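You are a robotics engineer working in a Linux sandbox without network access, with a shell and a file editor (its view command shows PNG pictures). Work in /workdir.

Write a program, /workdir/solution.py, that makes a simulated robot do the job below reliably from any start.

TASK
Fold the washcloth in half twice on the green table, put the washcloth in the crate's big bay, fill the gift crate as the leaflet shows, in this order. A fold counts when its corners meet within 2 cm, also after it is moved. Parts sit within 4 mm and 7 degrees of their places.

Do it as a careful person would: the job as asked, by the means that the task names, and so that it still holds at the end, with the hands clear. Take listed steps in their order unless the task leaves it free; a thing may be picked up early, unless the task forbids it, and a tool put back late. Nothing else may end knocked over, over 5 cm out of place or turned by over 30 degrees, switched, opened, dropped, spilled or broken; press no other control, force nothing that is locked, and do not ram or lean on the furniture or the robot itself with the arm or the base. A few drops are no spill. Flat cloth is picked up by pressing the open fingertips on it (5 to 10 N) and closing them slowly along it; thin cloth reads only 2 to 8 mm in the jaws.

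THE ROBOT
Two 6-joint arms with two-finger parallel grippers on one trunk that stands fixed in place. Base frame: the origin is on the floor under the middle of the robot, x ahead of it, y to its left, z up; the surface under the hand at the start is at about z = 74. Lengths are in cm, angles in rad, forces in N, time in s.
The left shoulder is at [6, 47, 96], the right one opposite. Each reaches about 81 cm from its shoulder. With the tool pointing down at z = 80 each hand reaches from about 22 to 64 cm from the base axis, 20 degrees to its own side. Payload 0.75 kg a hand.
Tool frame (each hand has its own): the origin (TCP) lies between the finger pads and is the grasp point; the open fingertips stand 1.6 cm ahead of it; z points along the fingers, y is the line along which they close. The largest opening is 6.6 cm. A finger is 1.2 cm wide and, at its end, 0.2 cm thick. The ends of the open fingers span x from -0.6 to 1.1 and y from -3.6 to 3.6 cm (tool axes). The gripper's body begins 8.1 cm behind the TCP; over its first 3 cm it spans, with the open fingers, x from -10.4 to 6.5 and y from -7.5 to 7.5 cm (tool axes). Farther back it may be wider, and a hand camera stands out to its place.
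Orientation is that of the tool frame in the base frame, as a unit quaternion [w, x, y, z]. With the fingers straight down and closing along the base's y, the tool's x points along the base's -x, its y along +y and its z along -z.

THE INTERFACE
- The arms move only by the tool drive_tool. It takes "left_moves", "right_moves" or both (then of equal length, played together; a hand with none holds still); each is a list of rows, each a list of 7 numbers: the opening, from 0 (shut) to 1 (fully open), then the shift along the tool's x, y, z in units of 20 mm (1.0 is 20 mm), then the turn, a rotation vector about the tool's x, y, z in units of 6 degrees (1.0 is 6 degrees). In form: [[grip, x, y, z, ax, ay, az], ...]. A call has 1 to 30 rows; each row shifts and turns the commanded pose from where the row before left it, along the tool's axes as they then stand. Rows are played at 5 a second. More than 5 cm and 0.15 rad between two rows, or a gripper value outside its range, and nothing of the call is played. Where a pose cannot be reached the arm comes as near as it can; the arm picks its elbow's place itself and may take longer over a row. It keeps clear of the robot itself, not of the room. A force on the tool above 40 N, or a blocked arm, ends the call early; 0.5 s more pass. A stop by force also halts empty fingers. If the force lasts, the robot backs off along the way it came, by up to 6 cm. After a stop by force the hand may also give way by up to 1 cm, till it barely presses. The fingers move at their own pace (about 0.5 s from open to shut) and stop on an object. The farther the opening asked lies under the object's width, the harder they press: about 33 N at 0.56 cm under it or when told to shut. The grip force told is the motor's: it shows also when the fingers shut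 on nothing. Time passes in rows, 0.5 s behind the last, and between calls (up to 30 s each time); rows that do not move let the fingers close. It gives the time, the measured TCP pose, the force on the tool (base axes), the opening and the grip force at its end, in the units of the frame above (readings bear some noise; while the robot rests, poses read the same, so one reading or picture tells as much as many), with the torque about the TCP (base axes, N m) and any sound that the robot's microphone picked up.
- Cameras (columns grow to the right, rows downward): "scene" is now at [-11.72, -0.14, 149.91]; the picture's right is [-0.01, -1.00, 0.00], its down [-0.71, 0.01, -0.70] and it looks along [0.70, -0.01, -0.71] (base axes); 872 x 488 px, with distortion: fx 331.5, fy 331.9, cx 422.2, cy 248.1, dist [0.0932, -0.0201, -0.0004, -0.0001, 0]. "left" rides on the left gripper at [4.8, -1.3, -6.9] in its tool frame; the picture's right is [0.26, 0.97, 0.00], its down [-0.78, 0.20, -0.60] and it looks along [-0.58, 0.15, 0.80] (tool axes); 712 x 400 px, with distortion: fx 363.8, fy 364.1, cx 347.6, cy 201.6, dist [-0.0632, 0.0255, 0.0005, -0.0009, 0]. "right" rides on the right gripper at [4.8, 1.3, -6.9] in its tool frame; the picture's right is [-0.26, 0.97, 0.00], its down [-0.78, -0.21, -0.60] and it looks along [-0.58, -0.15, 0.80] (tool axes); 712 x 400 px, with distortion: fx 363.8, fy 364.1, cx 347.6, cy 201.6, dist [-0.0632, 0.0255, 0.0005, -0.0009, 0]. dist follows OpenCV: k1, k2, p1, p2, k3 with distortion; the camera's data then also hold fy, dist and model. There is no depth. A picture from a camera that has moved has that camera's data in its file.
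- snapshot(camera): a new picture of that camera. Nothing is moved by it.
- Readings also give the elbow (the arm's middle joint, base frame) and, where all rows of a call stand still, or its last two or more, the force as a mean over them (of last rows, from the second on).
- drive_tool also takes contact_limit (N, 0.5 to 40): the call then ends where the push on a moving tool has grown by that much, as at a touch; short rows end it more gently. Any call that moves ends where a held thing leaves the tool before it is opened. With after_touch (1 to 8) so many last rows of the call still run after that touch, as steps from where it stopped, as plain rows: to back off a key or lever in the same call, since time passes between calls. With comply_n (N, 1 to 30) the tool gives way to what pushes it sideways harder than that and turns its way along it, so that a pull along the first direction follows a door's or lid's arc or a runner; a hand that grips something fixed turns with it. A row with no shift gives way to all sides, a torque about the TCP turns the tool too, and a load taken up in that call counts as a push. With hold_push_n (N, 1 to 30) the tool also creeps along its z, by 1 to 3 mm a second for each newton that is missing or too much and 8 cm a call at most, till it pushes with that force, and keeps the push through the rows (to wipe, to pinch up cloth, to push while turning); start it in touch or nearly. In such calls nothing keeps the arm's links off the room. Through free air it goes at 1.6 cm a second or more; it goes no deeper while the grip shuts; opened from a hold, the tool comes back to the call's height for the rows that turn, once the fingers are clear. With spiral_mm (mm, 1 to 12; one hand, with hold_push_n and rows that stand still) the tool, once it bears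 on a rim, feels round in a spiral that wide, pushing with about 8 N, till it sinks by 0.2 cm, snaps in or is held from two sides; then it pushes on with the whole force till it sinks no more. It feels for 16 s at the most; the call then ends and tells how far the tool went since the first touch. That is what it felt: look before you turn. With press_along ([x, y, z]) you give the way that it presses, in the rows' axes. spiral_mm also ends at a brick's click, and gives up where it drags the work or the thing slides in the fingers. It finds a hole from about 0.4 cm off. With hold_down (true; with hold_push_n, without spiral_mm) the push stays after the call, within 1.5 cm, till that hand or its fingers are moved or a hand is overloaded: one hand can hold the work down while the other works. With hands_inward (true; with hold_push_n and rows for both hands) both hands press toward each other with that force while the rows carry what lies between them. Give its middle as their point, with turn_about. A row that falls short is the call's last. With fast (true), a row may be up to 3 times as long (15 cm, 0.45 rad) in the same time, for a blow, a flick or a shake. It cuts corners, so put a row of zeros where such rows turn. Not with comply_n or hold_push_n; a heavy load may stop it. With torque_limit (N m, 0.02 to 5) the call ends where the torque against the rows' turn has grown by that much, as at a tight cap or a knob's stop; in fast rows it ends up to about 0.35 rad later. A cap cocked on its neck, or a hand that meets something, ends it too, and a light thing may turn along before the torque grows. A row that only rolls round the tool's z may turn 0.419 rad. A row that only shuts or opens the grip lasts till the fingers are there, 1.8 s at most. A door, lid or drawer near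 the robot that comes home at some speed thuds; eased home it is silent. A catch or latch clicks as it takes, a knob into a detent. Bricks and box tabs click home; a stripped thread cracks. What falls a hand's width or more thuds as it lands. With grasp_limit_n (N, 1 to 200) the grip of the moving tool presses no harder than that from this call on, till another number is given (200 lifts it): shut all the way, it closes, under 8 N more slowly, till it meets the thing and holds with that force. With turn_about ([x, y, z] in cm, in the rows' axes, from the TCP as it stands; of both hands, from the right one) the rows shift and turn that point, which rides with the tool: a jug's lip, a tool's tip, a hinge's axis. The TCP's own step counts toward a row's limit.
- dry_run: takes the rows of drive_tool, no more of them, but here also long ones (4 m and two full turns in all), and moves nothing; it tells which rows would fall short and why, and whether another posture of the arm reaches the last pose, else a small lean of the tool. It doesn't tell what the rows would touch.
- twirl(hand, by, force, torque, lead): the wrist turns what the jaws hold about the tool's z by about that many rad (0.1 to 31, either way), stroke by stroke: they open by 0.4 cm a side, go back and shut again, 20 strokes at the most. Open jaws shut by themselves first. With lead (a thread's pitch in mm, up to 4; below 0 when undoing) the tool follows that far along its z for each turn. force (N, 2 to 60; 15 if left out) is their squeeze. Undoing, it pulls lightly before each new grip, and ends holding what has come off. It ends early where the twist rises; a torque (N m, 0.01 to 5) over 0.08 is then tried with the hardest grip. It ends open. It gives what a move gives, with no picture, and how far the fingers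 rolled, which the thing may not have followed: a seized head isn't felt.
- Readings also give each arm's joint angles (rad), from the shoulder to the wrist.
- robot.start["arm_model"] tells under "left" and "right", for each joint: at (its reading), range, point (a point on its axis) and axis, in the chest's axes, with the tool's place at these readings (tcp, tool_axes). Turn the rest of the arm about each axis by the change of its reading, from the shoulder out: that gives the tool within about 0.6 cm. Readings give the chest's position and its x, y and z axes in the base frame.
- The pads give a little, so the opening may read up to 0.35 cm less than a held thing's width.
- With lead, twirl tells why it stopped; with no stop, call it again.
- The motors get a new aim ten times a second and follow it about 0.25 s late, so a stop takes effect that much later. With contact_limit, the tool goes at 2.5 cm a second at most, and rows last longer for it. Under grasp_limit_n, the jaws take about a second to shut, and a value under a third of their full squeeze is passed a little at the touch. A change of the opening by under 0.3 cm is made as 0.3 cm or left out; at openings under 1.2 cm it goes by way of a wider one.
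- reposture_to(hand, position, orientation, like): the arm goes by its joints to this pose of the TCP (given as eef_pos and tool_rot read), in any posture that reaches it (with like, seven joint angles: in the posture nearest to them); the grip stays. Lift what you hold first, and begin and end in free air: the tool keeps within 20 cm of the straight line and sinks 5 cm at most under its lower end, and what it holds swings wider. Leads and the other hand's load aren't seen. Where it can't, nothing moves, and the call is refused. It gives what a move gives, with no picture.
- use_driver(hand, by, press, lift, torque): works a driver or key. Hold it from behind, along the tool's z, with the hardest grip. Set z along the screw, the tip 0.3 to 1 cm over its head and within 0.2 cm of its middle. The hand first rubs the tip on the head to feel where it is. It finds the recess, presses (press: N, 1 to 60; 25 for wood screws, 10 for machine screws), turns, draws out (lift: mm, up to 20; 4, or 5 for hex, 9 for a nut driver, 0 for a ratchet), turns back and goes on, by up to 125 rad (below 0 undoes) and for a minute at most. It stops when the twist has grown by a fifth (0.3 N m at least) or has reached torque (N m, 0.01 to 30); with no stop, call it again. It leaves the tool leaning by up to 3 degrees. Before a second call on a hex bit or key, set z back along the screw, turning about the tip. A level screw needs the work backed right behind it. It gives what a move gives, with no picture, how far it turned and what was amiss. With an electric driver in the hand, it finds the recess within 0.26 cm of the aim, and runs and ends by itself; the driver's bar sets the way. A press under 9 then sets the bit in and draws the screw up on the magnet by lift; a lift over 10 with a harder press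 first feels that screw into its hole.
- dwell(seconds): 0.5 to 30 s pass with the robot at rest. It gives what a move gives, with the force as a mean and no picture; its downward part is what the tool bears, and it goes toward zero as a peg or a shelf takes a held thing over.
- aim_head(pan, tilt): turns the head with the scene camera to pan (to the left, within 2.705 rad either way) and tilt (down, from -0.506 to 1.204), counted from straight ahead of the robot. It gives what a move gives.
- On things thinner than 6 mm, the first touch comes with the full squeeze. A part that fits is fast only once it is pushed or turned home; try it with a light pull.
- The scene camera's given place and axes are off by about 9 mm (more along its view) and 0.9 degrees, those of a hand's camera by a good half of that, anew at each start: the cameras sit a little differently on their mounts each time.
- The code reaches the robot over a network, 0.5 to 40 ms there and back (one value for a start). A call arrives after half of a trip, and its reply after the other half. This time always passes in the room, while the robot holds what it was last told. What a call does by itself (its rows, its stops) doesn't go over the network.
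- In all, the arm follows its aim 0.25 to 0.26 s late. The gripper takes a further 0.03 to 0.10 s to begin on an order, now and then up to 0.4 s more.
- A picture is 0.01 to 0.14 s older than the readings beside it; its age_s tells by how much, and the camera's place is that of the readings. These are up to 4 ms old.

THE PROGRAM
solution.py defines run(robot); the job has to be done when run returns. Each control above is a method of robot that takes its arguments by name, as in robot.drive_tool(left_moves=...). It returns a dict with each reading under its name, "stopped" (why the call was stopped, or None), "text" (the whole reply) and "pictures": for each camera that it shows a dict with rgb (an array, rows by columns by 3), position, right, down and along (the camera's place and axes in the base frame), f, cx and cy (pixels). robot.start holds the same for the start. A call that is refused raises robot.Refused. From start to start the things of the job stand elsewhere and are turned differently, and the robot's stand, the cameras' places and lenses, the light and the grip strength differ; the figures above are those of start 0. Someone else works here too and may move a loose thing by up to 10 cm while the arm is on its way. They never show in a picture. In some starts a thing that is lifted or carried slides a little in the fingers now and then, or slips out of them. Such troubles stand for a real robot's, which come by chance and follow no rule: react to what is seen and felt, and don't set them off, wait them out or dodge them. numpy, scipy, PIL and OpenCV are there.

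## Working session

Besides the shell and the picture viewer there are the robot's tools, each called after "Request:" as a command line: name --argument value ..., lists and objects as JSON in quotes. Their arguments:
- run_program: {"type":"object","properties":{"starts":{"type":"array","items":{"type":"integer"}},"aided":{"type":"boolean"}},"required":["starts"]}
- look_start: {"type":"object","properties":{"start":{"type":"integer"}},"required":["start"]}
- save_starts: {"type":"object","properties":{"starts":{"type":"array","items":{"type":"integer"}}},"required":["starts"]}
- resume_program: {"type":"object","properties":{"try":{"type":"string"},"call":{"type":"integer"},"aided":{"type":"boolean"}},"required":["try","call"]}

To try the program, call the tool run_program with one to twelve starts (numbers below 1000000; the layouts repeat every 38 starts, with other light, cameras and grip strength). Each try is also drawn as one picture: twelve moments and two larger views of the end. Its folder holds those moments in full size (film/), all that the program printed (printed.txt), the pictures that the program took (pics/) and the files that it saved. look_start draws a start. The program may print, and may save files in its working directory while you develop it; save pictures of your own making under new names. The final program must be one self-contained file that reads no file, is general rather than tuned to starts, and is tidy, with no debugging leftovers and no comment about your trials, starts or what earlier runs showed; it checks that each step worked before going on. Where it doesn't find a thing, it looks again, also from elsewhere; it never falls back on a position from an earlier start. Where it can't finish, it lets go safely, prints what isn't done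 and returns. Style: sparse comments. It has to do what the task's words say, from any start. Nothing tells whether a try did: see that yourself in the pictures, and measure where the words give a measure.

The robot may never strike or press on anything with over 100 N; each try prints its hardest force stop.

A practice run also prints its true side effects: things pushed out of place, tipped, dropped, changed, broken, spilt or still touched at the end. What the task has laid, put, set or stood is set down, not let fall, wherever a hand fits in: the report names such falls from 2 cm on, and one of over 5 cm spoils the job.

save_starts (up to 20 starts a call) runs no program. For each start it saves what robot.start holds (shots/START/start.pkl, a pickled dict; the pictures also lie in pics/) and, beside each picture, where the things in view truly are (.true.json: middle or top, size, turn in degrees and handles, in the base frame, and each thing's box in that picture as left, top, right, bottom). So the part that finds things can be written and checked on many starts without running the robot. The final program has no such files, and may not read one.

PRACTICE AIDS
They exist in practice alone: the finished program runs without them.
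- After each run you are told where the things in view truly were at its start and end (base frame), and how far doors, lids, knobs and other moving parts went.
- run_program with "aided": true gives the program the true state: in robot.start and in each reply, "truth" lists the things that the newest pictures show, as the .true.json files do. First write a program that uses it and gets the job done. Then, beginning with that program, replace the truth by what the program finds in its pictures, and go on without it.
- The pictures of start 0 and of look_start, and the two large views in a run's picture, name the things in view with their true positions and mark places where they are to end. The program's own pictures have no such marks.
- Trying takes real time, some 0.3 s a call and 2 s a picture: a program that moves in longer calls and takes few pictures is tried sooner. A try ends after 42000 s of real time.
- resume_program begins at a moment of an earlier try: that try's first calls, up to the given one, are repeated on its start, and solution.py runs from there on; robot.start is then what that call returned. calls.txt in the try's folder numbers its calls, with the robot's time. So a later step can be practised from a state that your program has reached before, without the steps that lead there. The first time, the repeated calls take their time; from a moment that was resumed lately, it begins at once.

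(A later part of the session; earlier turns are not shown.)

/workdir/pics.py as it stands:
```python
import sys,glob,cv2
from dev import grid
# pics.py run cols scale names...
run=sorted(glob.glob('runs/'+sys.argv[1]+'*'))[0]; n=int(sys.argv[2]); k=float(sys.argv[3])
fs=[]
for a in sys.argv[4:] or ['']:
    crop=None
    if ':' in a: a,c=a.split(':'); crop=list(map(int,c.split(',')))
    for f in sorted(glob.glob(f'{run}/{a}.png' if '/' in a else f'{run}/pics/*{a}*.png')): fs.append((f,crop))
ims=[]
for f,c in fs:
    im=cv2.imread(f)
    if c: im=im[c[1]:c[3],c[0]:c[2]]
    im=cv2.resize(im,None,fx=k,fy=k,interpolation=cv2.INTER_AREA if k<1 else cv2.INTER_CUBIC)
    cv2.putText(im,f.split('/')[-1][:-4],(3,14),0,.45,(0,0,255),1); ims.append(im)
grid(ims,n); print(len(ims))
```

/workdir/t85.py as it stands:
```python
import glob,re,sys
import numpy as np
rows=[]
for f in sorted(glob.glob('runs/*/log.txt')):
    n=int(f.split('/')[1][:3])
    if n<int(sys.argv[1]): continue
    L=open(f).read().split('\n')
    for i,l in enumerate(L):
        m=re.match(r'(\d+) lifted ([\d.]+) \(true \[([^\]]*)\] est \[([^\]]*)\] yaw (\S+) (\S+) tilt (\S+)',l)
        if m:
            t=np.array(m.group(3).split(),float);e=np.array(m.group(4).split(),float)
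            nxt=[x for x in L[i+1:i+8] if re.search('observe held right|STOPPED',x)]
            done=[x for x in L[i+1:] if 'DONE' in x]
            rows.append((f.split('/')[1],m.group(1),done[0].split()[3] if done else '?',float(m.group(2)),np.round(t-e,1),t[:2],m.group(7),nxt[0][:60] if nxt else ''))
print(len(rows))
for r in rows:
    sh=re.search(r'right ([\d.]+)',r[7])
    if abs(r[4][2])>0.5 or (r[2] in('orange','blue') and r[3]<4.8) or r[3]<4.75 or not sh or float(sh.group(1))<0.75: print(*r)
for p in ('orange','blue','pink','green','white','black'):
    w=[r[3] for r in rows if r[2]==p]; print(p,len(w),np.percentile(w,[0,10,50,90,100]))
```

```bash
cd /workdir && ls runs/120_start785135/pics | sed -n '1,200p' | tr '\n' ' ' | cut -c1-2500; sed -n '178,192p;238,250p' runs/120_start785135/calls.txt | cut -c1-200
```

```text
000_left.json 000_left.png 000_right.json 000_right.png 000_scene.json 000_scene.png 004_left.json 004_left.png 005_right.json 005_right.png 008_scene.json 008_scene.png 010_left.json 010_left.png 011_right.json 011_right.png 014_left.json 014_left.png 015_right.json 015_right.png 018_left.json 018_left.png 019_right.json 019_right.png 023_left.json 023_left.png 026_scene.json 026_scene.png 027_scene.json 027_scene.png 033_scene.json 033_scene.png 042_scene.json 042_scene.png 049_scene.json 049_scene.png 050_scene.json 050_scene.png 054_scene.json 054_scene.png 062_scene.json 062_scene.png 064_scene.json 064_scene.png 067_scene.json 067_scene.png 069_scene.json 069_scene.png 078_scene.json 078_scene.png 079_scene.json 079_scene.png 080_scene.json 080_scene.png 085_scene.json 085_scene.png 093_scene.json 093_scene.png 094_scene.json 094_scene.png 096_scene.json 096_scene.png 100_scene.json 100_scene.png 101_scene.json 101_scene.png 103_left.json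 103_left.png 111_scene.json 111_scene.png 112_right.json 112_right.png 114_scene.json 114_scene.png 115_right.json 115_right.png 124_scene.json 124_scene.png 125_right.json 125_right.png 132_scene.json 132_scene.png 133_right.json 133_right.png 135_right.json 135_right.png 137_left.json 137_left.png 146_scene.json 146_scene.png 147_right.json 147_right.png 156_scene.json 156_scene.png 157_right.json 157_right.png 164_scene.json 164_scene.png 165_right.json 165_right.png 167_right.json 167_right.png 169_left.json 169_left.png 178_scene.json 178_scene.png 179_right.json 179_right.png 188_scene.json 188_scene.png 189_right.json 189_right.png 197_scene.json 197_scene.png 198_right.json 198_right.png 200_right.json 200_right.png 202_scene.json 202_scene.png 204_right.json 204_right.png 207_right.json 207_right.png 213_right.json 213_right.png 226_right.json 226_right.png 227_scene.json 227_scene.png 231_right.json 231_right.png 233_right.json 233_right.png 234_scene.json 234_scene.png 236_right.json 236_right.png 238_right.json 238_right.png 239_scene.json 239_scene.png 241_scene.json 241_scene.png 242_scene.json 242_scene.png 244_right.json 244_right.png 246_right.json 246_right.png 249_right.json 249_right.png 252_left.json 252_left.png 254_left.json 254_left.png 258_scene.json 258_scene.png 260_scene.json 260_scene.png 262_scene.json 262_scene.png 263_scene.json 263_scene.png 265_right.json 265_right.png 268_right.json 268_right.png 277_scene.json 277_scene.png 278_scene.json 278_scene.png 280_right.json 280_right.png
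178 252.1 s snapshot
179 255.7 s drive_tool
180 255.7 s snapshot
181 258.8 s drive_tool
182 258.8 s snapshot
183 260.1 s drive_tool
184 260.8 s drive_tool
185 260.8 s snapshot
186 262.3 s drive_tool
187 263.4 s drive_tool
188 265.6 s drive_tool
189 271.8 s drive_tool
190 271.8 s snapshot
191 274.3 s drive_tool
192 275.2 s drive_tool
238 325.3 s snapshot
239 327.8 s drive_tool
240 327.8 s snapshot
241 329.2 s drive_tool
242 329.9 s drive_tool
243 329.9 s snapshot
244 331.7 s drive_tool
245 332.8 s drive_tool
246 334.5 s drive_tool
247 336.6 s drive_tool
248 337.5 s drive_tool
249 338.8 s drive_tool
250 339.5 s reposture_to
```

```bash
cd /workdir; python3 pics.py 120_start785135 3 0.7 213_right 207_right 226_right 246_right 249_right 258_scene 2>&1 | tail -2
```

```text
6
```

```bash
cd /workdir && cat ed.py
```

```text
def sub(f,a,b):
    f='src/'+f if not f.startswith(('src/','/')) and f[1]=='_' else f
    s=open(f).read(); assert s.count(a)==1,(f,a[:60],s.count(a)); open(f,'w').write(s.replace(a,b))
def between(f,a,z,b):
    f='src/'+f if f[1]=='_' else f
    s=open(f).read(); i=s.index(a); j=s.index(z,i) if z else len(s); open(f,'w').write(s[:i]+b+s[j:])
```

View /workdir/tmp/m.png

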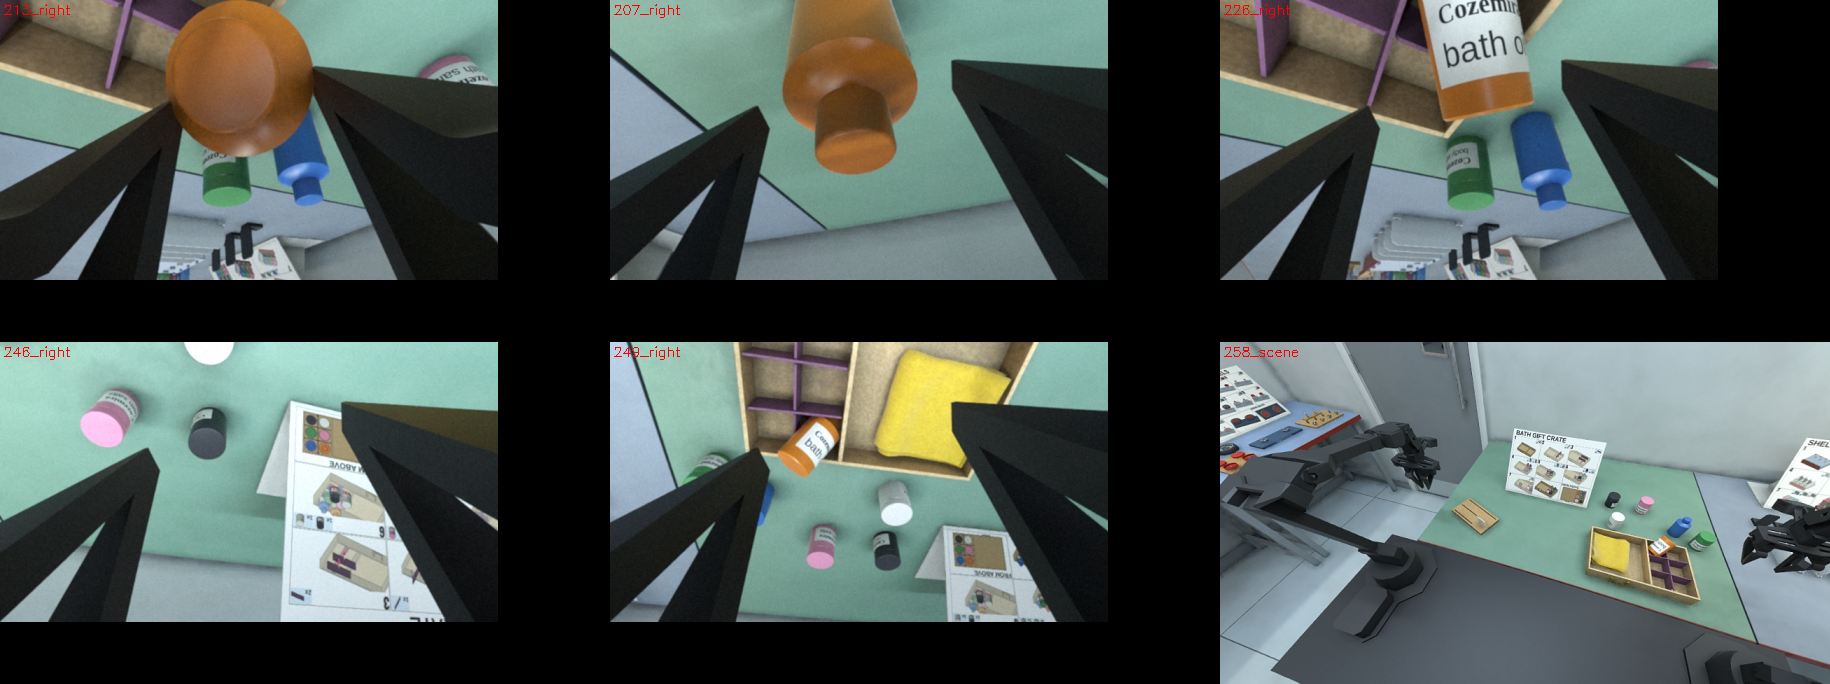

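```bash
cd /workdir && cp -r src tmp/src_v19 && cp tmp/clean_v18a.py solution.py && for f in runs/117_*/solution.py; do cmp -s $f solution.py && echo "same $f" || echo "DIFFERS $f"; done; python3 -c "import solution; print('imports', callable(solution.run))"; python3 lint.py; echo "leftovers:"; grep -nE "note\(|truth|open\(|pickle|imwrite|np\.load" solution.py; echo "printed:"; for d in runs/117_*; do echo "$d calls=$(wc -l < $d/calls.txt) $(head -c 200 $d/printed.txt)"; done; ls runs/117_start695377
```

```text
same runs/117_start281542/solution.py
same runs/117_start366825/solution.py
same runs/117_start564362/solution.py
same runs/117_start567290/solution.py
same runs/117_start695377/solution.py
same runs/117_start717696/solution.py
same runs/117_start83642/solution.py
same runs/117_start868645/solution.py
same runs/117_start961644/solution.py
same runs/117_start969800/solution.py
imports True
never used run
long lines []
leftovers:
printed:
runs/117_start281542 calls=368 
runs/117_start366825 calls=386 
runs/117_start564362 calls=351 
runs/117_start567290 calls=376 
runs/117_start695377 calls=423 
runs/117_start717696 calls=371 
runs/117_start83642 calls=385 
runs/117_start868645 calls=385 
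runs/117_start961644 calls=355 
runs/117_start969800 calls=345 
calls.txt
film
film.png
pics
printed.txt
solution.py
```

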